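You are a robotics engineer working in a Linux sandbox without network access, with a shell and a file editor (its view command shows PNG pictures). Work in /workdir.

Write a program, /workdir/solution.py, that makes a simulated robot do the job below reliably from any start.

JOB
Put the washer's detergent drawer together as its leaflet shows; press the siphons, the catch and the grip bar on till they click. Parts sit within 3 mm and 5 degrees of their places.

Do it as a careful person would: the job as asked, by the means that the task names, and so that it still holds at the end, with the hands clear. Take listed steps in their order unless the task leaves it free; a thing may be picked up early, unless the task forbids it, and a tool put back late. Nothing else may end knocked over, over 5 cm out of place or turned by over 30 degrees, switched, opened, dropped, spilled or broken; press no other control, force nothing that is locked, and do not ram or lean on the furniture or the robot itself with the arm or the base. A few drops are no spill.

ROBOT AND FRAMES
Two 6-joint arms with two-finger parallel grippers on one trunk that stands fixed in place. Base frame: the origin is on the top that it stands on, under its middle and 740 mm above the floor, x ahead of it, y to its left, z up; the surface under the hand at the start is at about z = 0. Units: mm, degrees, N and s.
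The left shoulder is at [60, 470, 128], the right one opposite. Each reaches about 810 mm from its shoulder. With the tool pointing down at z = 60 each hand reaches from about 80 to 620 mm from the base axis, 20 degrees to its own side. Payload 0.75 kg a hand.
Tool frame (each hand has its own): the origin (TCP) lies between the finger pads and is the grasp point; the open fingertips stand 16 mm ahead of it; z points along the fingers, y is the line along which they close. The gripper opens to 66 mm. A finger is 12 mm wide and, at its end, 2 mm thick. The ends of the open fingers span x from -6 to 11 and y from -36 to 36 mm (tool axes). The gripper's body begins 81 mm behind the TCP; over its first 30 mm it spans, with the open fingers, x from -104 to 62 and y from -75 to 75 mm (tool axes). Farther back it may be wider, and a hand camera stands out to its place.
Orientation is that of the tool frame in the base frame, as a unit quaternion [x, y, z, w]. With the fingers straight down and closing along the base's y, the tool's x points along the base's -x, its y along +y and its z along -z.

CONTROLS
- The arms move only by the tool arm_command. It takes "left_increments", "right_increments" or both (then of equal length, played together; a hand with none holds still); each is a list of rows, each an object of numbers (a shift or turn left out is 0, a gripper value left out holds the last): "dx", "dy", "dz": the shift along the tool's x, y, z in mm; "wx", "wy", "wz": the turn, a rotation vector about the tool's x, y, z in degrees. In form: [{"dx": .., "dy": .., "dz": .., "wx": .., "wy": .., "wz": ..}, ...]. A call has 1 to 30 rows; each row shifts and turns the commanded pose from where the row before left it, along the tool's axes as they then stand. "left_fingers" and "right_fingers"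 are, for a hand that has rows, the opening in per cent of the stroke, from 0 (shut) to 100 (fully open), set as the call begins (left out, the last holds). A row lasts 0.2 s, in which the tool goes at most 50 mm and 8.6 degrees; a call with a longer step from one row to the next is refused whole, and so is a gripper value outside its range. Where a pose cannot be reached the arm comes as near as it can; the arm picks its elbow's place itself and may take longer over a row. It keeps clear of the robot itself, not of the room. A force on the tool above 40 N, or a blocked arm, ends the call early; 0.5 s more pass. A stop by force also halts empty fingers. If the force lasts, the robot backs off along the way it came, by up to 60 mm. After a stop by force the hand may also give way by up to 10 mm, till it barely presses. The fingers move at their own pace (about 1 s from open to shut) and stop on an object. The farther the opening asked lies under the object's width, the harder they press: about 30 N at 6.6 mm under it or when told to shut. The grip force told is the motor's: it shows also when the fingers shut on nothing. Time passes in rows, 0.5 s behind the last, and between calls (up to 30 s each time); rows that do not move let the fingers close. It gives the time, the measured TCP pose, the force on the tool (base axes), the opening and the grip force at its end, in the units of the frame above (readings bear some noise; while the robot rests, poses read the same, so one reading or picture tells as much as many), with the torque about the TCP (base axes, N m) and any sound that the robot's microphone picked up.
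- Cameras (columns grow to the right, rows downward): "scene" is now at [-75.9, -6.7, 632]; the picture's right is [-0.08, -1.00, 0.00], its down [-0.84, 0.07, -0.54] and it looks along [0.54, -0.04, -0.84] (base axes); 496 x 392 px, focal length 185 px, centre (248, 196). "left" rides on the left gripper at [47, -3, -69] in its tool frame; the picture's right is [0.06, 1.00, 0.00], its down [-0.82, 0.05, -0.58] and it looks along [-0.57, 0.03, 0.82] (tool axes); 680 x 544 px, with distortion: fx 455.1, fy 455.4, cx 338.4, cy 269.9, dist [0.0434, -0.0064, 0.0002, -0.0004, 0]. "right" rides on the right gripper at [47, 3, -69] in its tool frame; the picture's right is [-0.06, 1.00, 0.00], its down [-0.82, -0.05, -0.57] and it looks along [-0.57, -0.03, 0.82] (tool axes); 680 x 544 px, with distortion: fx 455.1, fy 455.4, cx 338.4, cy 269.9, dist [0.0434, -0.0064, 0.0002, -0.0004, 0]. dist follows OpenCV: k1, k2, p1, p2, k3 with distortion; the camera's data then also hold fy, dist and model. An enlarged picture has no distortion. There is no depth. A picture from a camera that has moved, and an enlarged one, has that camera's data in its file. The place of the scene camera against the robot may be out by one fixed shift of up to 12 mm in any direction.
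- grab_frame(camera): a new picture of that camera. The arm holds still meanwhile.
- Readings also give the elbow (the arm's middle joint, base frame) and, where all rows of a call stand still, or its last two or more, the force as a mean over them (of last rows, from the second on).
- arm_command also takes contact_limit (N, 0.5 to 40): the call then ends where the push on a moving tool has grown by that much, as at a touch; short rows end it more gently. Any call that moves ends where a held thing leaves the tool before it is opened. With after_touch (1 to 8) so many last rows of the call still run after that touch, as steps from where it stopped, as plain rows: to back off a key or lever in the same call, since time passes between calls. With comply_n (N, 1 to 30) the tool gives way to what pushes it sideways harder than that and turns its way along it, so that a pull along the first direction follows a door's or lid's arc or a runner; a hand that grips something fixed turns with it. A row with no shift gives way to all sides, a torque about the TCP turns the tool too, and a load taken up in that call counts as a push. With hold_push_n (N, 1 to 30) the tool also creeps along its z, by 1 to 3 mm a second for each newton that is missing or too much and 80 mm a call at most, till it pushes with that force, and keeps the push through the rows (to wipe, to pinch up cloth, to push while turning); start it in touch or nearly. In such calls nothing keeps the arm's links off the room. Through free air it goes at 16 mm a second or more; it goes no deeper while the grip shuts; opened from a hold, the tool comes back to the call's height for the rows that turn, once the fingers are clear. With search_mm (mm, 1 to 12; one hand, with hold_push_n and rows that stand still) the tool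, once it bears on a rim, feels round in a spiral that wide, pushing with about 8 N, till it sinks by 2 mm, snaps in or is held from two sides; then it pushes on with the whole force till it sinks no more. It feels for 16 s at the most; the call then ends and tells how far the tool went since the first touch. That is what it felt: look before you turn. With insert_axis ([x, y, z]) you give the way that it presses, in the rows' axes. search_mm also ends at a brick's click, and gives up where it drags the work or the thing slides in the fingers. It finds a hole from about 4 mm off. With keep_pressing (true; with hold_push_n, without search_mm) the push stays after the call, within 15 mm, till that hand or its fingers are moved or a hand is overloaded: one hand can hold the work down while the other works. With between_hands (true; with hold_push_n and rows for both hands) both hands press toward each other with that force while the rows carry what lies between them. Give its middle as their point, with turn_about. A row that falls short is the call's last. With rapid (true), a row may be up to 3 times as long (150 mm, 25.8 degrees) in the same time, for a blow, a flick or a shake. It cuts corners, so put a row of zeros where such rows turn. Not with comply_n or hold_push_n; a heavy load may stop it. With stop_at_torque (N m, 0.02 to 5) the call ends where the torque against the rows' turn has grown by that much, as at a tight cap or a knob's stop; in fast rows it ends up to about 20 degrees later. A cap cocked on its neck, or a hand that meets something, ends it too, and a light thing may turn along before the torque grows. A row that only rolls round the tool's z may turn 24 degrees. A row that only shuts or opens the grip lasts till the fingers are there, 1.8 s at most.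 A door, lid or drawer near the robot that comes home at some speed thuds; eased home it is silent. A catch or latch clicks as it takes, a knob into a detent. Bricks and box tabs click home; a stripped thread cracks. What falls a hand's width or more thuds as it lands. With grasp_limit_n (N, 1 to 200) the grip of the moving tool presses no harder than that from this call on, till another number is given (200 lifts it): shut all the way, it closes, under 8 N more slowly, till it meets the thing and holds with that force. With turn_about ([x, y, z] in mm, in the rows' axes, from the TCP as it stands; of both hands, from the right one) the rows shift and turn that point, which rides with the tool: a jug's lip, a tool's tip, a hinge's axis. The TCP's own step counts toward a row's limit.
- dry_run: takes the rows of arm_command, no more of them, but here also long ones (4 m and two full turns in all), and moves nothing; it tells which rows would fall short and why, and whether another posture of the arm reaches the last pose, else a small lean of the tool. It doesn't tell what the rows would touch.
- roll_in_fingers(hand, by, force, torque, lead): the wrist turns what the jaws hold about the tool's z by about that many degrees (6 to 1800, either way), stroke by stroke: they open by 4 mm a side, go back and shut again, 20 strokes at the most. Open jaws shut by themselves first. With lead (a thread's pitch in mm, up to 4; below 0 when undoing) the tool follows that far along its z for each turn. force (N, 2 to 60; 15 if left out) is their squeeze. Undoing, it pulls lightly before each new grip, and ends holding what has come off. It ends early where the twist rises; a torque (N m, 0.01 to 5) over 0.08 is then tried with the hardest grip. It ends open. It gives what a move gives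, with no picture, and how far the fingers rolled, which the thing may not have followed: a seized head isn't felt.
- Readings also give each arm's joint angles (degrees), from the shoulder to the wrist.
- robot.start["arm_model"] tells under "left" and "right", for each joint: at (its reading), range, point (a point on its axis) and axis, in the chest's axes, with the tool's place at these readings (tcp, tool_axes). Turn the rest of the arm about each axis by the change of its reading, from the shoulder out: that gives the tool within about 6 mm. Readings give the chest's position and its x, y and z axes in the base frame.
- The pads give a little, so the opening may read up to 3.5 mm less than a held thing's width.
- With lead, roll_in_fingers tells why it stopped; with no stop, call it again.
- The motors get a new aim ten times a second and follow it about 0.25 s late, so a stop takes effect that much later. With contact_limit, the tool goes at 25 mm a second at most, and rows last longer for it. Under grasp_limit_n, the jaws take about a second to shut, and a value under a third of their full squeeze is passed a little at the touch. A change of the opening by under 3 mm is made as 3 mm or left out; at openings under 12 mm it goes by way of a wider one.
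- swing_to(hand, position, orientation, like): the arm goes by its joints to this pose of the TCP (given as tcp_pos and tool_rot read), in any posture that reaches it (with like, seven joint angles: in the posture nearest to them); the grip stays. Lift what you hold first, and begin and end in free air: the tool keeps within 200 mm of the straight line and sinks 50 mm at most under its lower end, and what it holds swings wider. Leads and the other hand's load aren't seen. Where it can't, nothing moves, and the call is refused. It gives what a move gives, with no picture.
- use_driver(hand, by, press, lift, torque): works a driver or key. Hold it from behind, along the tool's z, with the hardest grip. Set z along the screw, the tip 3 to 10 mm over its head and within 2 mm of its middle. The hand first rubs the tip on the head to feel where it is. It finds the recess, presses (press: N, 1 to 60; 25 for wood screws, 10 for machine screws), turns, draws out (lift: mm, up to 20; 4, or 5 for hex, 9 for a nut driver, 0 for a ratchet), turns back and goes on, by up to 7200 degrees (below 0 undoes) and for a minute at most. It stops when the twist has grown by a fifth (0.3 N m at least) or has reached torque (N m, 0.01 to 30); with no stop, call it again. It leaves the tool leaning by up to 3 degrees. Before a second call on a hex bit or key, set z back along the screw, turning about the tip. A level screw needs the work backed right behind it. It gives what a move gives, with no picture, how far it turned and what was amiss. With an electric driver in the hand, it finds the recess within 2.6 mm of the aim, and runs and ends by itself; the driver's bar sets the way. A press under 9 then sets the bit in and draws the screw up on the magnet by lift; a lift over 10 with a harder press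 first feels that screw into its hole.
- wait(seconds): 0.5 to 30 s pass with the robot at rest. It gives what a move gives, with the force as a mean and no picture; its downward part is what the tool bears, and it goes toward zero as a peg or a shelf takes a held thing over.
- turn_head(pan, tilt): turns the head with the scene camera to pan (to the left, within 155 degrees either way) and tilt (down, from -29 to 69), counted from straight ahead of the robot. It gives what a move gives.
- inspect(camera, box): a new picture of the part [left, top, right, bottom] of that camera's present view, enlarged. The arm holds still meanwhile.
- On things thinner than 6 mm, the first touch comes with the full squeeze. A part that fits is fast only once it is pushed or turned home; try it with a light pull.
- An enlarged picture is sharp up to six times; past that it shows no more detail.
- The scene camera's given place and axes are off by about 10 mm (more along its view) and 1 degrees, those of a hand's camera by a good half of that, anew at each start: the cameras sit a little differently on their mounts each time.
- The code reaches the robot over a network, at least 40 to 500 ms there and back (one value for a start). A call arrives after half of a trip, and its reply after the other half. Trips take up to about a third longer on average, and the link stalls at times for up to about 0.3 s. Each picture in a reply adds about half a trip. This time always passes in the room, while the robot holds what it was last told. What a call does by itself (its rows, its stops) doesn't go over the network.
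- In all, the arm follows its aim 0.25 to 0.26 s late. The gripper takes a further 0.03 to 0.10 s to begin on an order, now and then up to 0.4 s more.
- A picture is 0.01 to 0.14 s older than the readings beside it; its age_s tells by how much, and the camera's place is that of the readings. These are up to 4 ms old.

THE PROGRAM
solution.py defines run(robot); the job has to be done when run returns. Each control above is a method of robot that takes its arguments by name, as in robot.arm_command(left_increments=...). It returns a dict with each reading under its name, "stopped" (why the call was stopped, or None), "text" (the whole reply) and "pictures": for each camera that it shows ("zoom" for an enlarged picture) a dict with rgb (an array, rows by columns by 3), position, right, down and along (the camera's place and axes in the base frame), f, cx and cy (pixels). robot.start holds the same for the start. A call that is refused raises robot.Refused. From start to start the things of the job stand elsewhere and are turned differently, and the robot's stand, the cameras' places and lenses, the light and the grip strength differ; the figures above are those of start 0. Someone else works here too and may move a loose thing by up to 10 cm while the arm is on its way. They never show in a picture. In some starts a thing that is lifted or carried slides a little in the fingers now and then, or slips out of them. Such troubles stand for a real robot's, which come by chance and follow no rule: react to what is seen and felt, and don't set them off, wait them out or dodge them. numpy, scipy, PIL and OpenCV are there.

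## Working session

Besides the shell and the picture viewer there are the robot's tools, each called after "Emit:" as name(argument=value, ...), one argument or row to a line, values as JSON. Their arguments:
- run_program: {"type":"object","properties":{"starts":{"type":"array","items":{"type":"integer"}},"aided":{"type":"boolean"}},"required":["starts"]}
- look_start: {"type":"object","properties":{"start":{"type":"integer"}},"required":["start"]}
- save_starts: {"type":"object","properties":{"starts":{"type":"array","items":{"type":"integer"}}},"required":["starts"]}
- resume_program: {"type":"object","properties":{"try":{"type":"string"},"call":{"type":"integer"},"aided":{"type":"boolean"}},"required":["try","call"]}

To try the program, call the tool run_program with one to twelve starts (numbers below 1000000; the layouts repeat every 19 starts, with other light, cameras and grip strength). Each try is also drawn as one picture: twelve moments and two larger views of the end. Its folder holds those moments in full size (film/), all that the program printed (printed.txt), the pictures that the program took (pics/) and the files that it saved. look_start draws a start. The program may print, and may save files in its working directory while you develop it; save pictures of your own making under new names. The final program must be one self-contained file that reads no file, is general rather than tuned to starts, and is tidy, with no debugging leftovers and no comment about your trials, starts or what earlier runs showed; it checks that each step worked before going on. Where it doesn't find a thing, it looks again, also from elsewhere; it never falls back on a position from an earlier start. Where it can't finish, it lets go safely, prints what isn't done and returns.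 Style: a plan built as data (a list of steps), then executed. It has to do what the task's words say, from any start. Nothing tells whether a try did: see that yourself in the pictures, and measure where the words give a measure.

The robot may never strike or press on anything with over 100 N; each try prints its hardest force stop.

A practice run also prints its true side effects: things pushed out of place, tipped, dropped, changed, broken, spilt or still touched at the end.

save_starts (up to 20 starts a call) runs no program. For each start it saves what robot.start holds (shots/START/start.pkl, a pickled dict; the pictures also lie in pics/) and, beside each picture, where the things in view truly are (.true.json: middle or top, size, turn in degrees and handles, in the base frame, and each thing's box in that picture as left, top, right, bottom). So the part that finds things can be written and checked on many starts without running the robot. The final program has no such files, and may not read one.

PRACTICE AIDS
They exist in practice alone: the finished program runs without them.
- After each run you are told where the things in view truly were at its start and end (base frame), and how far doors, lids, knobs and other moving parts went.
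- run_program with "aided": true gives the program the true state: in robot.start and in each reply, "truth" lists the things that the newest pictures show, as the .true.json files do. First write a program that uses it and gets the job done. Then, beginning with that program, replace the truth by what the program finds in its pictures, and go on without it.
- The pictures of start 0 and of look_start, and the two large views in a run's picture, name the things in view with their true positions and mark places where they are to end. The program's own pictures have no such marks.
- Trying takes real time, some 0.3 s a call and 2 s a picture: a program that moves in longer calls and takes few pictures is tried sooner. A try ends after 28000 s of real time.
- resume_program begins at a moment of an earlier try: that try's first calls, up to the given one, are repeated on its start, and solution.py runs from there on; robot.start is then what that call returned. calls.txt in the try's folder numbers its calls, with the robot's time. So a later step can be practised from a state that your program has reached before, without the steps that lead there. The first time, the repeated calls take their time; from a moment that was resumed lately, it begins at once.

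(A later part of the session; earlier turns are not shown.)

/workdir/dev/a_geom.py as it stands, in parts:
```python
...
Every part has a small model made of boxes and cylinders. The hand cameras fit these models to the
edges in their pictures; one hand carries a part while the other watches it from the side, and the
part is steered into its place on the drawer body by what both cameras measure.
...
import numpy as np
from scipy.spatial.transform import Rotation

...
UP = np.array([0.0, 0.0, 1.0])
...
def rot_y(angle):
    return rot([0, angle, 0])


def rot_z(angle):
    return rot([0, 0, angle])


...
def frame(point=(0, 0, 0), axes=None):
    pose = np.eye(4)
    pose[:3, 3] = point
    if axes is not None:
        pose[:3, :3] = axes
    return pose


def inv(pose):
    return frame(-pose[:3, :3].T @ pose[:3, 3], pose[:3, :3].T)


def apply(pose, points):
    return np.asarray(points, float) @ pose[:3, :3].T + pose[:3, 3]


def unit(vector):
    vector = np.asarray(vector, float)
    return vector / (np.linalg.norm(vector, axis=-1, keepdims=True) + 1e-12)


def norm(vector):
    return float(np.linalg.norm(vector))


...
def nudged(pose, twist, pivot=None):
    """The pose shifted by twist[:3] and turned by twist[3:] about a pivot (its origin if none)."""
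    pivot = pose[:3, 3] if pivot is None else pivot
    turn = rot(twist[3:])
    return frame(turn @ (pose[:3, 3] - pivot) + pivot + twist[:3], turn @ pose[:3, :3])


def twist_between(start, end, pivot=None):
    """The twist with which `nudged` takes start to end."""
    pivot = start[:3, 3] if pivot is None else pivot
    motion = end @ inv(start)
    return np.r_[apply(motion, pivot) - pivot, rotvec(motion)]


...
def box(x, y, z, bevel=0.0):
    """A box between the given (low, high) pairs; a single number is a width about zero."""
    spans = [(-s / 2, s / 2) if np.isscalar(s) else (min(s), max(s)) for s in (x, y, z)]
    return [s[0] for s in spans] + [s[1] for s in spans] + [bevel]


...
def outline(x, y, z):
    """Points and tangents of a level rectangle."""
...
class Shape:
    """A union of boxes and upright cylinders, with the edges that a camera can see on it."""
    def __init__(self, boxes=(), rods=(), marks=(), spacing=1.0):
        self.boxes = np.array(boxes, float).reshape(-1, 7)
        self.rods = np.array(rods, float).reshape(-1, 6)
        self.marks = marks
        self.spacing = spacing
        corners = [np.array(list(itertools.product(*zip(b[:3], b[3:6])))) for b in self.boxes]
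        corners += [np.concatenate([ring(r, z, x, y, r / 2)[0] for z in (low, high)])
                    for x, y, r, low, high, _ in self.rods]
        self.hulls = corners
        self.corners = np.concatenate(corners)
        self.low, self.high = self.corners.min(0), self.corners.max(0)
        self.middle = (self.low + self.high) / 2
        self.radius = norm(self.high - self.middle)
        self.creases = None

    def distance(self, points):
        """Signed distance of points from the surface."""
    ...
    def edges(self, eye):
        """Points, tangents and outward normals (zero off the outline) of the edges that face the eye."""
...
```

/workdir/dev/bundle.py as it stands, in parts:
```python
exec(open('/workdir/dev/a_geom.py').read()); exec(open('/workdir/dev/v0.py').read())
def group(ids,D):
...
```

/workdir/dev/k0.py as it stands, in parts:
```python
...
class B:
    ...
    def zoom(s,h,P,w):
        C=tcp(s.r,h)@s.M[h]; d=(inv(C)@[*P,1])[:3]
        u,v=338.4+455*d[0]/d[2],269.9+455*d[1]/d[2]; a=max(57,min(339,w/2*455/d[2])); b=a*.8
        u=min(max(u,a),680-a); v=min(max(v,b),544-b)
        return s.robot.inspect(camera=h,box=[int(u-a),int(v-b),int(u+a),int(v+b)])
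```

View /tmp/m.png

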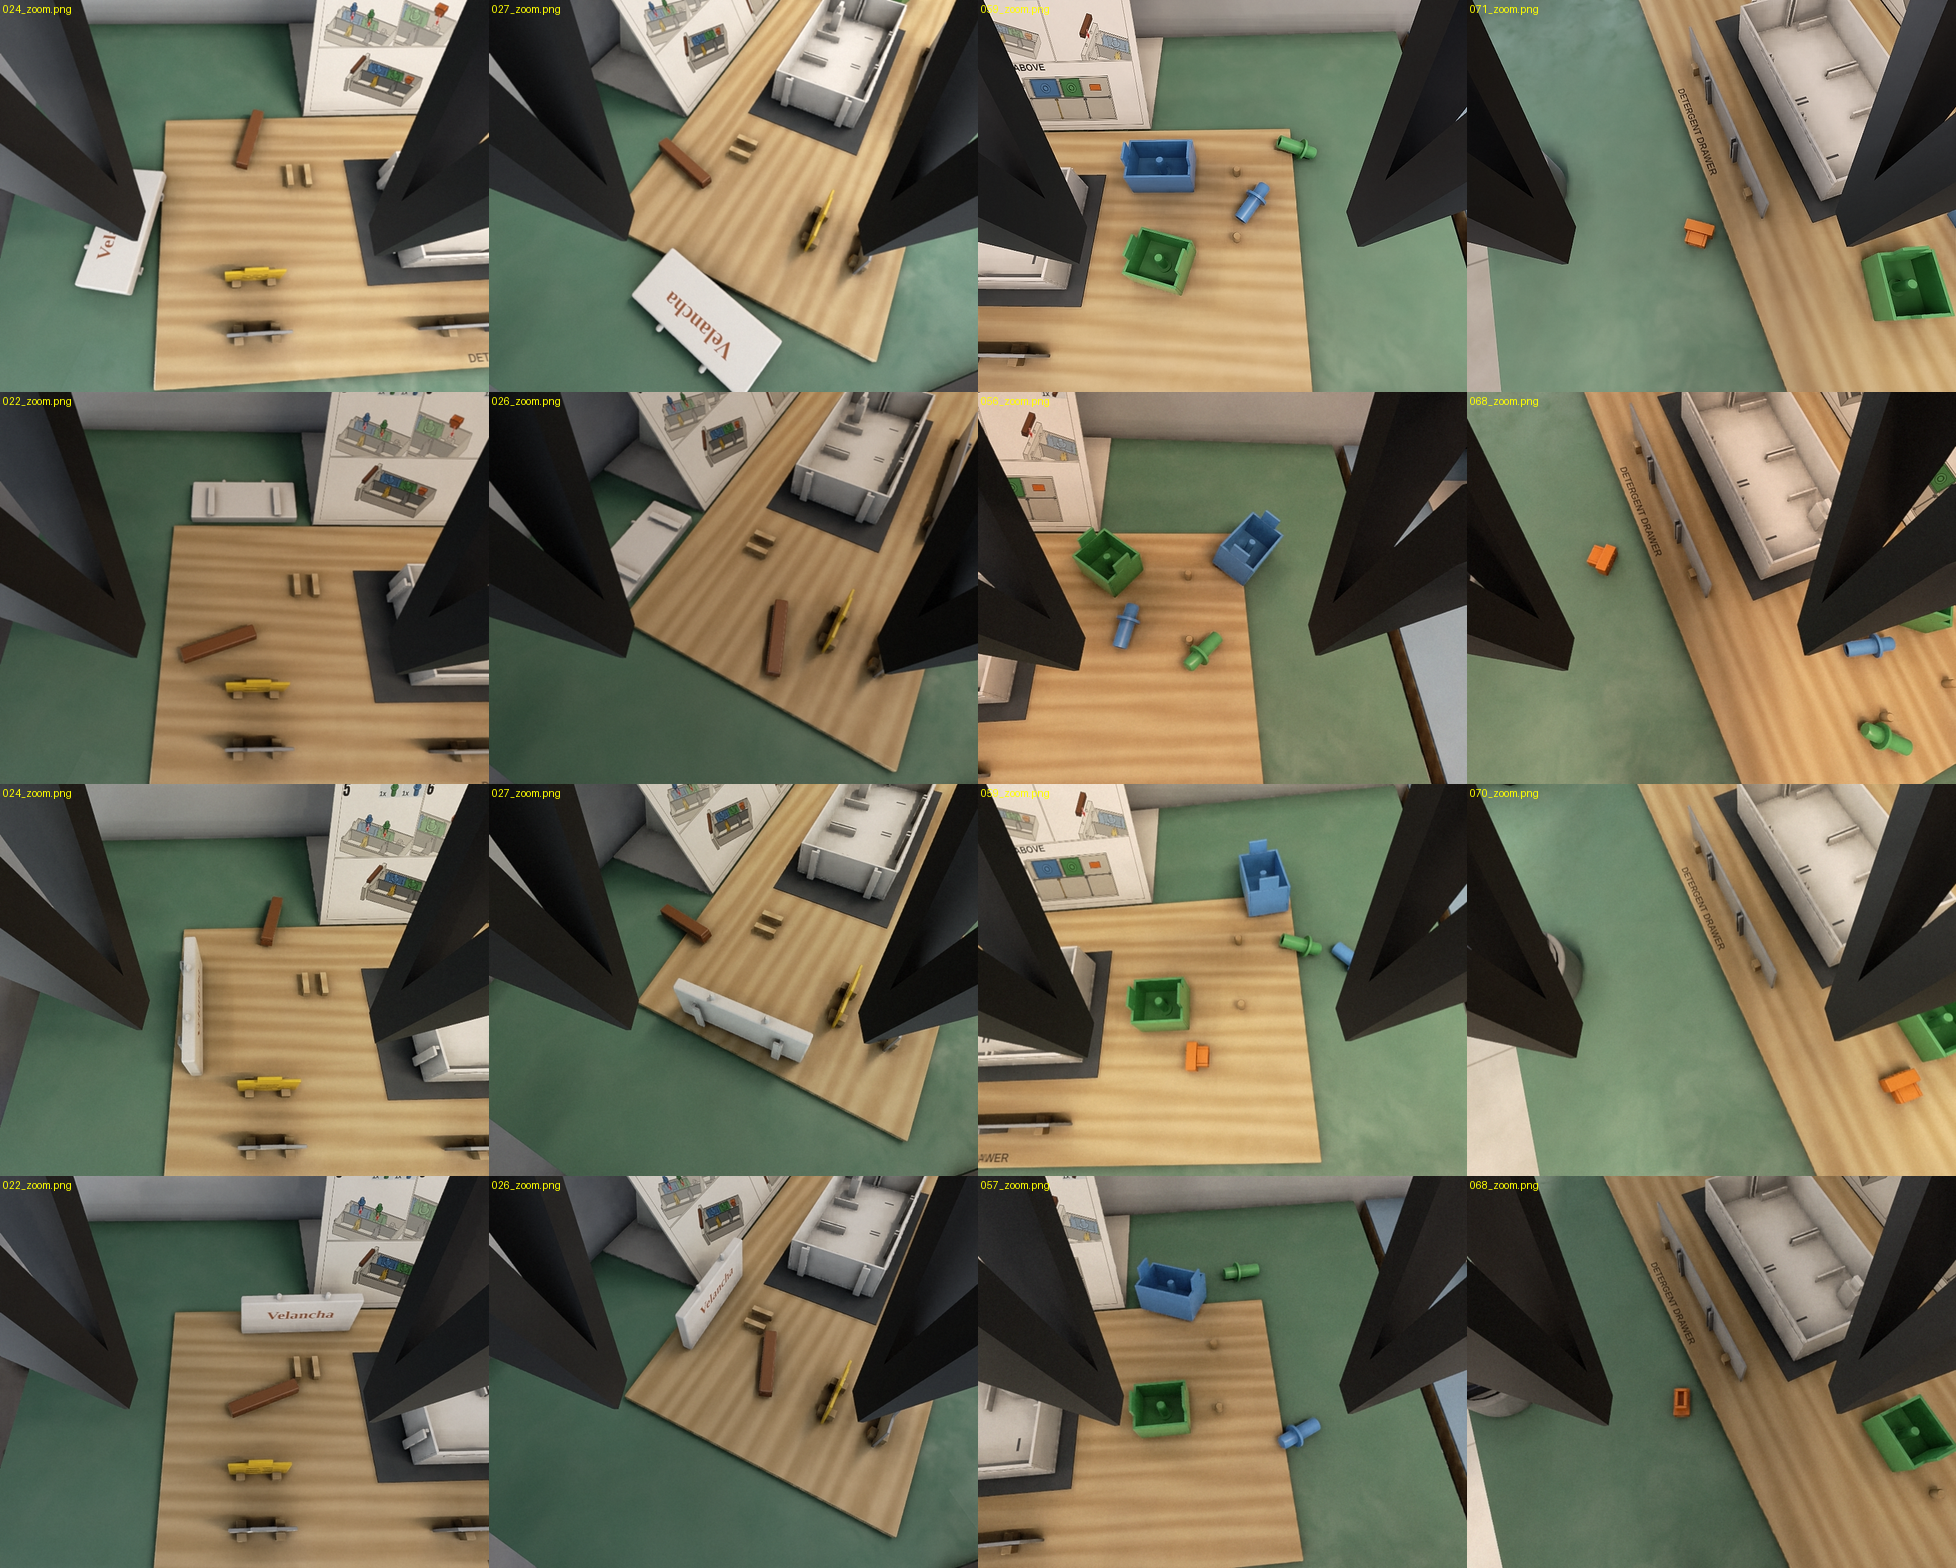

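```bash
cd /workdir; cat > dev/c_vision.py <<'E'
# ---------------------------------------------------------------- pictures and model fitting

# Hue (degrees), its half range and the least saturation of each colour, after white balance.
HUES = {"blue": (212, 22, 0.30), "green": (120, 15, 0.30), "orange": (23, 9, 0.62),
        "brown": (14, 13, 0.30), "yellow": (48, 9, 0.66)}
DIRECTIONS = 8


def ramp(value, low, high):
    return np.clip((value - low) / (high - low), 0, 1)


@dataclass(eq=False)
class Thing:
    """Something on the table; its pose is in the world frame, and None while it is not found."""
    name: str
    shape: Shape
    colour: str = None
    pose: np.ndarray = None

    @property
    def middle(self):
        return apply(self.pose, self.shape.middle)


class View:
    """One undistorted picture, with the pose of its camera in the world frame."""

    def __init__(self, picture, pose, screens, balance):
        self.rgb = np.ascontiguousarray(picture["rgb"])
        self.f = float(picture["f"])
        self.centre = np.array([picture["cx"], picture["cy"]]) - 0.5
        self.size = np.array(self.rgb.shape[1::-1])
        self.pose = pose
        self.screens = screens
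        self.smooth = cv2.GaussianBlur(self.rgb.astype(np.float32), (0, 0), 1.0) * np.float32(balance)
        self.cache = {}

    @property
    def middle(self):
        return self.pose[:3, 3]

    def project(self, points):
        local = apply(inv(self.pose), points)
        depth = np.maximum(local[..., 2], 1.0)
        return self.centre + self.f * local[..., :2] / depth[..., None], depth

    def inside(self, pixels, border=4):
        return ((pixels > border) & (pixels < self.size - 1 - border)).all(-1)

    def ground(self, pixel, height):
        """Where the ray through a pixel meets a level plane."""
        ray = self.pose[:3, :3] @ np.r_[(np.asarray(pixel) - self.centre) / self.f, 1]
        return self.middle + ray * (height - self.middle[2]) / min(ray[2], -1e-3)

    def tint(self, colour):
        """How much each pixel looks like that colour, from 0 to 1."""
        if colour not in self.cache:
            hue, saturation, value = cv2.split(cv2.cvtColor(self.smooth, cv2.COLOR_RGB2HSV))
            if colour in HUES:
                middle, spread_, least = HUES[colour]
                away = np.abs((hue - middle + 180) % 360 - 180)
                like = ramp(away, spread_ + 3, spread_ - 3) * ramp(saturation, least - 0.06, least + 0.06)
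                like *= ramp(value, 6, 14)
            else:
                like = ramp(saturation, 0.27, 0.17) * ramp(value, 30, 50)
            self.cache[colour] = like.astype(np.float32)
        return self.cache[colour]

    def ridges(self, shrink):
        """Edge strength for each direction, in a picture shrunk by a whole factor."""
        if shrink not in self.cache:
            small = cv2.resize(self.smooth, None, fx=1 / shrink, fy=1 / shrink, interpolation=cv2.INTER_AREA)
            across, down = (cv2.Sobel(small, cv2.CV_32F, *order, scale=1 / 8) for order in ((1, 0), (0, 1)))
            xx, yy, xy = (across * across).mean(2), (down * down).mean(2), (across * down).mean(2)
            power = xx + yy
            strength = power / (power + 16) * np.sqrt(power / cv2.dilate(power + 1e-3, np.ones((3, 3))))
            twice = np.arctan2(2 * xy, xx - yy)
            maps = []
            for angle in np.arange(DIRECTIONS) * 2 * np.pi / DIRECTIONS:
                layer = (strength * np.maximum(np.cos(twice - angle), 0) ** 2).astype(np.float32)
                maps.append(cv2.GaussianBlur(layer, (0, 0), 0.7) - 0.5 * cv2.blur(layer, (11, 11)))
            self.cache[shrink] = np.array(maps)
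        return self.cache[shrink]

    def hidden(self, points, things):
        """Which world points lie behind the robot or one of these things."""
        hidden = np.zeros(len(points), bool)
        local = apply(inv(self.pose), points)
        for screen in self.screens:
            hidden |= screen.hides(local)
        for thing in things:
            back = inv(thing.pose)
            eye, open_ = apply(back, self.middle), np.flatnonzero(~hidden)
            own = apply(back, points[open_])
            near = thing.shape.bounds.hides(own, eye, 1.0)
            hidden[open_[near]] = thing.shape.hides(own[near], eye, 0.6)
        return hidden

    def samples(self, thing, others, step=6.0, most=900):
        """Rows of point, tangent and outward normal, in the thing's frame, along its visible edges."""
        eye = apply(inv(thing.pose), self.middle)
        points, rounding, tangents, outward = thing.shape.edges(eye)
        pixels, depth = self.project(apply(thing.pose, points))
        keep = np.flatnonzero(self.inside(pixels) & (depth > 20))
        if len(keep):
            stride = max(step * np.median(depth[keep]) / self.f / thing.shape.spacing, len(keep) / most, 1)
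            keep = keep[np.arange(0, len(keep), stride).astype(int)]
            keep = keep[~thing.shape.hides(points[keep], eye)]
            keep = keep[~self.hidden(apply(thing.pose, points[keep]), [o for o in others if o is not thing])]
        return np.stack([points + rounding, tangents, outward], 1)[keep]

    def normals(self, pose, samples):
        """Pixels of edge samples, the normals there (outward on an outline) and how well they show."""
        points = apply(pose, samples[:, 0])
        pixels, depth = self.project(points)
        along, out = (self.project(points + 0.1 * samples[:, i] @ pose[:3, :3].T)[0] - pixels for i in (1, 2))
        normals = unit(along)[:, ::-1] * [1, -1]
        normals[(normals * out).sum(1) < 0] *= -1
        return pixels, normals, ramp(np.linalg.norm(along, axis=1) * depth / (0.1 * self.f), 0.2, 0.4)

    def match(self, thing, samples, reach):
        """For each sample: its normal, how far off the likeliest edge lies along it, and its strength."""
        pixels, normals, shown = self.normals(thing.pose, samples)
        steps = np.arange(-int(reach) - 3, int(reach) + 4)
        line = (pixels[:, None] + steps[:, None] * normals[:, None]).astype(np.float32)
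        sideways = (2.5 * normals[:, None, ::-1] * [1, -1]).astype(np.float32)
        profile = sum(cv2.remap(self.smooth, line + side * sideways, None, cv2.INTER_LINEAR,
                                borderMode=cv2.BORDER_REPLICATE) for side in (-1, 0, 1)) / 3
        slope = np.sqrt(((profile[:, 3:-1] - profile[:, 1:-3]) ** 2).mean(2)) / 2
        before, middle, after = slope[:, :-2], slope[:, 1:-1], slope[:, 2:]
        strength = middle ** 2 / (middle ** 2 + 2.5 ** 2) * ((middle >= before) & (middle > after))
        rim = np.abs(samples[:, 2]).sum(1) > 0
        if thing.colour:
            tint = cv2.remap(self.tint(thing.colour), line, None, cv2.INTER_LINEAR)
            inner, outer = np.maximum(tint[:, :-6], tint[:, 1:-5]), tint[:, 6:]
            own = np.where(rim[:, None], inner, np.minimum(inner, outer))
            strength = strength * (0.1 + 0.9 * own)
        offsets = steps[3:-3]
        best = (strength * np.exp(-0.5 * (offsets / (0.6 * reach)) ** 2)).argmax(1)
        index = np.arange(len(best)), best
        curve = np.minimum(before[index] - 2 * middle[index] + after[index], -1e-6)
        offset = offsets[best] + np.clip(0.5 * (before[index] - after[index]) / curve, -0.5, 0.5)
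        return normals, offset, strength[index] * shown, np.where(rim, 1.0, 0.5) * shown

    def gradient(self, points, normals):
        """How many pixels along its normal each point moves for a millimetre along the world's axes."""
        local = apply(inv(self.pose), points)
        rows = np.c_[normals, -(normals * local[:, :2]).sum(1) / local[:, 2]] * self.f / local[:, 2:]
        return rows @ self.pose[:3, :3].T, float(np.median(self.f / local[:, 2]))

    def silhouette(self, shape, pose, scale=1.0, corner=(0, 0), size=None):
        size = self.size if size is None else size
        mask = np.zeros((int(size[1]), int(size[0])), np.uint8)
        pixels = ((self.project(apply(pose, shape.corners))[0] - corner + 0.5) * scale - 0.5).clip(-4000, 4000)
        for hull in np.split((pixels * 8).round().astype(np.int32), shape.splits):
            cv2.fillConvexPoly(mask, cv2.convexHull(hull), 1, shift=3)
        return mask

    def robot_mask(self):
        if "robot" not in self.cache:
            grid = np.stack(np.meshgrid(*(np.arange(2, side, 4) for side in self.size)), -1)
            rays = np.c_[(grid.reshape(-1, 2) - self.centre) / self.f, np.ones(grid.size // 2)]
            mask = np.any([screen.hides(rays * 900) for screen in self.screens], 0).reshape(grid.shape[:2])
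            mask = cv2.dilate(mask.astype(np.uint8), np.ones((3, 3)))
            self.cache["robot"] = cv2.resize(mask, tuple(self.size.tolist()), interpolation=cv2.INTER_NEAREST)
        return self.cache["robot"]


def doubt(shift, turn):
    """The covariance of a pose that is known to so many mm and degrees."""
    return np.diag(np.r_[np.broadcast_to(shift, 3), np.broadcast_to(turn, 3)].astype(float) ** 2)


@dataclass
class Fit:
    """The share of each (view, thing)'s edges that the picture bears out, and what doubt is left."""
    support: dict
    counts: dict
    covariance: dict

    def score(self, *members):
        pairs = [pair for pair in self.support if all(member in pair for member in members)]
        return sum(self.support[p] * self.counts[p] for p in pairs) / (sum(self.counts[p] for p in pairs) + 8)


def fit(pairs, priors, others, reaches=(8, 6, 4, 3, 2.5)):
    """Moves the views and things in `priors` (each with its expected pose and covariance) till the
    edges of the (view, thing) pairs lie on those in the pictures. `others` may hide them."""
    slots = {item: slice(6 * i, 6 * i + 6) for i, item in enumerate(priors)}
    weights = {item: np.linalg.inv(covariance) for item, (_, covariance) in priors.items()}
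    samples, result = {}, Fit({}, {}, {})
    for round_, reach in enumerate(reaches):
        blocks = []
        for view, thing in pairs:
            if round_ % 3 == 0:
                samples[view, thing] = view.samples(thing, others, 6 if round_ else 8)
            found = samples[view, thing]
            if len(found) < 4:
                continue
            normals, offset, strength, worth = view.match(thing, found, reach)
            points = apply(thing.pose, found[:, 0])
            gradient, scale = view.gradient(points, normals)
            rows = np.zeros((len(found), 6 * len(priors)))
            for item, sign in ((thing, 1), (view, -1)):
                if item in slots:
                    rows[:, slots[item]] = sign * np.c_[gradient, np.radians(np.cross(points - item.middle, gradient))]
            noise = float(np.hypot(0.5, 0.12 * scale))
            blocks.append((rows, offset, strength * worth * min(1, 60 / len(found) + 0.1) / noise ** 2, noise))
            hits = np.minimum(1.3 * strength, 1) * np.exp(-0.5 * (offset / (1.6 * noise + 0.4)) ** 2)
            result.support[view, thing] = float(hits @ worth / (worth.sum() + 1e-6))
            result.counts[view, thing] = len(found)
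        step = np.zeros(6 * len(priors))
        for tighten in (2.5, 3.5, 4.5):
            matrix, vector = np.zeros((len(step), len(step))), np.zeros(len(step))
            for item, slot in slots.items():
                matrix[slot, slot] = weights[item]
                vector[slot] = weights[item] @ twist_between(item.pose, priors[item][0], item.middle)
            for rows, offset, weight, noise in blocks:
                width = max(reach / tighten, 1.3 * noise)
                weight = weight * min(1, (2 * noise / width) ** 2) / (1 + ((offset - rows @ step) / width) ** 2) ** 1.5
                matrix += rows.T @ (rows * weight[:, None])
                vector += rows.T @ (weight * offset)
            step = np.linalg.solve(matrix, vector)
        for item, slot in slots.items():
            item.pose = nudged(item.pose, step[slot], item.middle)
    covariance = np.linalg.inv(matrix)
    result.covariance = {item: covariance[slot, slot] for item, slot in slots.items()}
    return result


def sweep(view, things, others, motions, reach, keep=3):
    """Tries rigid motions of the things, each with all shifts across the picture up to `reach` pixels.
    Returns the best few as (motion, shift in pixels)."""
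    shrink = 2 if reach < 50 else 3 if reach < 110 else 4
    half = int(reach / shrink) + 1
    maps = np.pad(view.ridges(shrink), ((0, 0), (half, half), (half, half)))
    windows = np.lib.stride_tricks.sliding_window_view(maps, (2 * half + 1,) * 2, (1, 2))
    found = [view.samples(thing, others, 8, 500) for thing in things]
    world = np.concatenate([np.stack([apply(t.pose, s[:, 0]), s[:, 1] @ t.pose[:3, :3].T, 0 * s[:, 2]], 1)
                            for t, s in zip(things, found)])
    world = world[::1 + len(world) // 350]
    if len(world) < 8:
        return []
    offsets = np.arange(-half, half + 1)
    nearness = 1 - 0.12 * (offsets[:, None] ** 2 + offsets ** 2) / half ** 2
    peaks = []
    for motion in motions:
        pixels, normals, shown = view.normals(motion, world)
        use = view.inside(pixels) & (shown > 0.5)
        cells = ((pixels[use] + 0.5) / shrink).astype(int)
        bins = (np.arctan2(normals[use, 1], normals[use, 0]) / np.pi * DIRECTIONS).round().astype(int) % DIRECTIONS
        share = 1 / np.sqrt(np.bincount(bins, minlength=DIRECTIONS)[bins] + 5.0)
        score = np.tensordot((share / (share.sum() + 1)).astype(np.float32),
                             windows[bins, cells[:, 1], cells[:, 0]], 1) * nearness
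        for _ in range(2):
            row, column = np.unravel_index(score.argmax(), score.shape)
            peaks.append((score[row, column], motion, shrink * np.array([column - half, row - half], float)))
            score[max(row - 2, 0):row + 3, max(column - 2, 0):column + 3] = -1
    peaks.sort(key=lambda peak: -peak[0])
    chosen, seen = [], []
    for _, motion, shift in peaks:
        pixels = view.project(apply(motion, world[::8, 0]))[0] + shift
        if all(np.abs(pixels - other).mean() > 1.2 * shrink for other in seen):
            seen.append(pixels)
            chosen.append((motion, shift))
        if len(chosen) == keep:
            break
    return chosen


def pan(view, point, shift):
    """The turn about the camera that moves a point's image by so many pixels."""
    pixel = view.project(point)[0]
    start, end = (unit(view.pose[:3, :3] @ np.r_[(p - view.centre) / view.f, 1]) for p in (pixel, pixel + shift))
    return nudged(np.eye(4), np.r_[0, 0, 0, np.degrees(np.cross(start, end))], view.middle)


def place_camera(view, landmarks, others, shift, turn, offsets=((0, 0, 0),)):
    """Finds a camera's pose from the landmarks in its picture, given its doubt in mm and degrees."""
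    expected = view.pose
    aim = view.ground(view.size / 2, 30)
    axis = unit(aim - view.middle)
    steps = int(turn / 0.6)
    motions = [nudged(frame(offset), np.r_[0, 0, 0, axis * roll], aim)
               for roll in np.linspace(-2 * turn, 2 * turn, 2 * steps + 1) * (steps > 0) for offset in offsets]
    reach = min(170, 2 * view.f * (np.radians(turn) + shift / norm(aim - view.middle)) + 6)
    starts = [inv(pan(view, aim, pixels) @ motion) @ expected
              for motion, pixels in sweep(view, landmarks, others, motions, reach, 2 + int(turn))]
    best = (0.0, expected)
    for view.pose in starts or [expected]:
        result = fit([(view, thing) for thing in landmarks], {view: (expected, doubt(shift, turn))}, others,
                     (14, 10, 8, 6, 4, 3, 2.5) if turn > 1.5 else (8, 6, 4, 3))
        if result.score(view) > best[0]:
            best = (result.score(view), view.pose)
    view.pose = best[1]
    return best[0]


E
python3 - <<'E'
p='/workdir/dev/a_geom.py'; s=open(p).read()
s=s.replace("        self.hulls = corners\n","        self.splits = np.cumsum([len(hull) for hull in corners])[:-1]\n")
s=s.replace("""        self.creases = None

""","""        self.bounds = self if len(corners) == 1 else Shape([[*self.low, *self.high, 0]])
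        self.creases = None

""",1)
s=s.replace("from scipy.spatial.transform import Rotation","from scipy.spatial import ConvexHull\nfrom scipy.spatial.transform import Rotation")
s+='''class Screen:
    """A convex piece of the robot, in a camera's frame, that hides what lies behind it."""

    def __init__(self, corners, margin):
        planes = np.unique(ConvexHull(corners).equations.round(5), axis=0)
        self.normals, self.limits = planes[:, :3], margin - planes[:, 3]

    def hides(self, points):
        rates = points @ self.normals.T
        shares = self.limits / np.where(np.abs(rates) < 1e-9, 1e-9, rates)
        enter = np.where(rates < 0, shares, 0).max(1, initial=0)
        return enter < np.where(rates >= 0, shares, 1).min(1, initial=1)


'''
open(p,'w').write(s)
E
cat > dev/b_models.py <<'E'
# ---------------------------------------------------------------- the parts

def body_shape():
    """The drawer body: x across it, y along it toward the front panel, z up from its underside."""
    boxes = [box(131, 260, (0, 3), 0.5)]
    for side in (-1, 1):
        boxes += [box((62.4 * side, 65.5 * side), 260, (3, 52.1), 0.6),
                  box(124.8, (126.9 * side, 130 * side), (3, 52.1), 0.6),
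                  box((38 * side, 42 * side), (130, 133.6), (0, 49), 0.9),
                  box((38 * side, 47.9 * side), (133.6, 136.7), (0, 49), 0.9)]
        boxes += [box((5 + 1.9 * way, 5 + 5 * way), (120.3 * side, 126.9 * side), (3, 47.2), 0.9) for way in (-1, 1)]
        boxes += [box((-62.4, -56.3), (y + 1.9 * side, y + 5 * side), (3, 47.2), 0.9) for y in (45.5, -43.6)]
    boxes += [box((14, 55.6), (y - 1.5, y + 1.5), (3, 15), 0.9) for y in (109.5, 24.5, 20.6, -44.5)]
    boxes += [box((27.7, 41.9), (-97, -73), (3, 35.6), 0.9), box((31.7, 37.9), (-93, -77), (35.6, 47.6), 0.9)]
    return Shape(boxes, marks=[outline((-37.6, -22.1), (y - 1.6, y + 1.6), 3.1) for y in (-84.8, -3.2, 3.2)])


def board_shape():
    """The board with its mat, from the table's top under the drawer's middle."""
    return Shape([box((-178, 158), (-400, 420), (0, 9), 1.0)], spacing=2.0)


E
cat > dev/d_arm.py <<'E'
# ---------------------------------------------------------------- the robot's build

JOINT_LOW = np.array([-175.0, -104, 2, -175, -105, -175])
JOINT_HIGH = np.array([175.0, 70, 178, 175, 126, 175])
UPPER_ARM, FOREARM, HAND, CROOK = float(np.hypot(300, 60)), 300.0, 200.0, float(np.degrees(np.arctan2(60, 300)))
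SIDES = {"left": -1, "right": 1}
TIP = np.array([3.0, 0.0, 16.0])


def finger_corners(gap, side):
    """The eight corners of a finger in the tool frame: its tip first, then its root."""
    inner = gap / 2 + 0.15
    tip = [(x, y, z) for x, z in ((-1.95, 16.25), (7.95, 15.75)) for y in (inner, inner + 1.4)]
    root = [(x, y, -44) for x in (-22.1, 21.7) for y in (inner + 5.5, inner + 24.9)]
    return np.array(tip + root) * [1, side, 1]


def block(x, y, z):
    return np.array(list(itertools.product(x, y, z)), float)


def hand_pieces(gap):
    """The hand as convex pieces in the tool frame: the fingers, their roots, rail, motor, bracket, camera."""
    pieces = [finger_corners(gap, side) for side in (-1, 1)]
    pieces += [block((-25, 25), (side * (gap / 2 + 5.5), side * (gap / 2 + 27)), (-82, -44)) for side in (-1, 1)]
    pieces += [block((-30, 30), (-75, 75), (-112, -81)), block((-32, 32), (-30, 30), (-225, -112))]
    for outline_, half in ((((-103, -90), (-118, -122), (-79, -140), (-30, -135), (-30, -112), (-62, -105)), 24),
                           (((52, -70), (63, -87), (49, -97), (30, -92), (38, -79)), 12)):
        pieces.append(np.array([(x, y, z) for x, z in outline_ for y in (-half, half)], float))
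    return pieces


def shoulder(hand):
    return np.array([60.0, -470.0 * SIDES[hand], 128.0])


def links(hand, joints):
    """The tool's pose, and a point on each joint's axis and its direction."""
    side = SIDES[hand]
    base = rot_z(side * joints[0])
    forearm = base @ rot_y(joints[1] + joints[2])
    rolled = forearm @ rot_z(side * joints[3])
    tool = rolled @ rot_y(joints[4]) @ rot_z(side * joints[5])
    elbow = shoulder(hand) + UPPER_ARM * (base @ rot_y(joints[1] + CROOK))[:, 2]
    wrist = elbow + FOREARM * forearm[:, 2]
    points = np.array([shoulder(hand), shoulder(hand), elbow, wrist, wrist, wrist])
    axes = np.array([side * UP, base[:, 1], base[:, 1], side * forearm[:, 2], rolled[:, 1], side * tool[:, 2]])
    return frame(wrist + HAND * tool[:, 2], tool), points, axes


def forward(hand, joints):
    return links(hand, joints)[0]


def jacobian(hand, joints, point=None):
    """Shift of a point on the tool (mm) and turn (degrees) for a degree of each joint."""
    pose, points, axes = links(hand, joints)
    point = pose[:3, 3] if point is None else point
    return np.r_[np.radians(np.cross(axes, point - points)).T, axes.T]


def inverse(hand, pose):
    """Joint angles with the elbow up, as near as the arm reaches, and how much reach it has to spare."""
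    side = SIDES[hand]
    wrist = pose[:3, 3] - HAND * pose[:3, 2] - shoulder(hand)
    spare = UPPER_ARM + FOREARM - norm(wrist)
    span = np.clip(norm(wrist), 20, UPPER_ARM + FOREARM - 0.01)
    heading = np.degrees(np.arctan2(wrist[1], wrist[0]))
    lean = np.degrees(np.arctan2(np.hypot(wrist[0], wrist[1]), wrist[2]))
    upper = lean - np.degrees(np.arccos((UPPER_ARM ** 2 + span ** 2 - FOREARM ** 2) / (2 * UPPER_ARM * span)))
    lower = lean + np.degrees(np.arccos((FOREARM ** 2 + span ** 2 - UPPER_ARM ** 2) / (2 * FOREARM * span)))
    rest = (rot_z(heading) @ rot_y(lower)).T @ pose[:3, :3]
    turns = np.degrees([np.arctan2(rest[1, 2], rest[0, 2]), np.arccos(np.clip(rest[2, 2], -1, 1)),
                        np.arctan2(rest[2, 1], -rest[2, 0])])
    return np.r_[side * heading, upper - CROOK, lower - upper + CROOK, turns * [side, 1, side]], spare


def tool_pose(reply, hand):
    return frame(reply[hand + "_tcp_pos"], Rotation.from_quat(reply[hand + "_tool_rot"]).as_matrix())


def camera_pose(picture):
    left, _, right = np.linalg.svd(np.stack([picture["right"], picture["down"], picture["along"]], 1))
    return frame(picture["position"], left @ right)


E
cat > dev/off.py <<'E'
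# offline helpers
import json,glob,sys,pickle,time,os
from PIL import Image
for f in sorted(glob.glob('/workdir/dev/[a-z]_*.py')): exec(compile(open(f).read(),f,'exec'))
np.set_printoptions(precision=2,suppress=True,linewidth=200)
def loadpic(path):
    c=json.load(open(path[:-4]+'.json')); c={k:np.array(v) if isinstance(v,list) else v for k,v in c.items()}
    c['rgb']=np.array(Image.open(path).convert('RGB')); return c
def startmount(s,h):
    d=pickle.load(open(f'/workdir/shots/{s}/start.pkl','rb')); return inv(tool_pose(d,h))@camera_pose(d['pictures'][h])
def own_screens(M,gap=66,m=4): return [Screen(apply(inv(M),p),m) for p in hand_pieces(gap)[:4]]
def draw(view,things,sc=1,others=None):
    im=cv2.resize(view.rgb,None,fx=sc,fy=sc,interpolation=cv2.INTER_CUBIC)
    for t in things:
        s=view.samples(t,things if others is None else others,4,3000)
        for u in (view.project(apply(t.pose,s[:,0]))[0]+.5)*sc-.5: cv2.circle(im,tuple((u*16).round().astype(int)),11,(255,0,0) if t.colour not in('orange','brown') else (0,255,255),-1,cv2.LINE_AA,4)
    return im
def sheet(ims,cols,out='/tmp/m.png',sc=1,flip=True,labels=None):
    ims=[cv2.resize(i[::-1,::-1] if flip else i,None,fx=sc,fy=sc,interpolation=cv2.INTER_AREA) for i in ims]
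    h=max(i.shape[0] for i in ims); w=max(i.shape[1] for i in ims)
    M=np.zeros((h*((len(ims)+cols-1)//cols),w*cols,3),np.uint8)
    for k,i in enumerate(ims):
        if labels: cv2.putText(i,str(labels[k]),(3,14),0,.45,(255,255,0),1)
        M[k//cols*h:k//cols*h+i.shape[0],k%cols*w:k%cols*w+i.shape[1]]=i
    Image.fromarray(M).save(out)
def truth(s):
    d={}
    for c in ['scene','left','right']:
        for t in json.load(open(f'/workdir/shots/{s}/pics/000_{c}.true.json'))['things']: d[t['name']]=t
    return d
E
cat > /tmp/t.py <<'E'
exec(open('/workdir/dev/off.py').read())
body=Thing('body',body_shape(),'white'); board=Thing('board',board_shape())
out={}
for s in [0,1,2,3,4,5,7,9,10,15,18]:
    D=f'/workdir/runs/009_start{s}/'; log=pickle.load(open(D+'log.pkl','rb')); fs=sorted(glob.glob(D+'pics/*zoom.png'))
    c=truth(s)['detergent drawer board']['centre']; board.pose=frame([c[0]+10,c[1]-10,0]); body.pose=frame([c[0]+10,c[1]-10,11])
    res=[]; t0=time.time()
    for (h,pc,r,cmd),f in zip(log,fs):
        p=loadpic(f); M=startmount(s,h); v=View(p,camera_pose(pc),own_screens(M),[.93,1,1.08])
        sc=place_camera(v,[body,board],[body,board],12,4.5)
        res.append((h,f,camera_pose(pc),v.pose,sc,M,r))
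    print(s,np.array([r[4] for r in res]),round((time.time()-t0)/len(res),2)); out[s]=res
pickle.dump(out,open('/tmp/loc.pkl','wb'))
E
OMP_NUM_THREADS=1 python3 /tmp/t.py
```

```text
Traceback (most recent call last):
  File "/tmp/t.py", line 10, in <module>
    sc=place_camera(v,[body,board],[body,board],12,4.5)
  File "/workdir/dev/c_vision.py", line 289, in place_camera
    for motion, pixels in sweep(view, landmarks, others, motions, reach, 2 + int(turn))]
                          ~~~~~^^^^^^^^^^^^^^^^^^^^^^^^^^^^^^^^^^^^^^^^^^^^^^^^^^^^^^^^
  File "/workdir/dev/c_vision.py", line 239, in sweep
    found = [view.samples(thing, others, 8, 500) for thing in things]
             ~~~~~~~~~~~~^^^^^^^^^^^^^^^^^^^^^^^
  File "/workdir/dev/c_vision.py", line 108, in samples
    keep = keep[np.arange(0, len(keep), stride).astype(int)]
           ~~~~^^^^^^^^^^^^^^^^^^^^^^^^^^^^^^^^^^^^^^^^^^^^^
IndexError: index 3502 is out of bounds for axis 0 with size 3502
```

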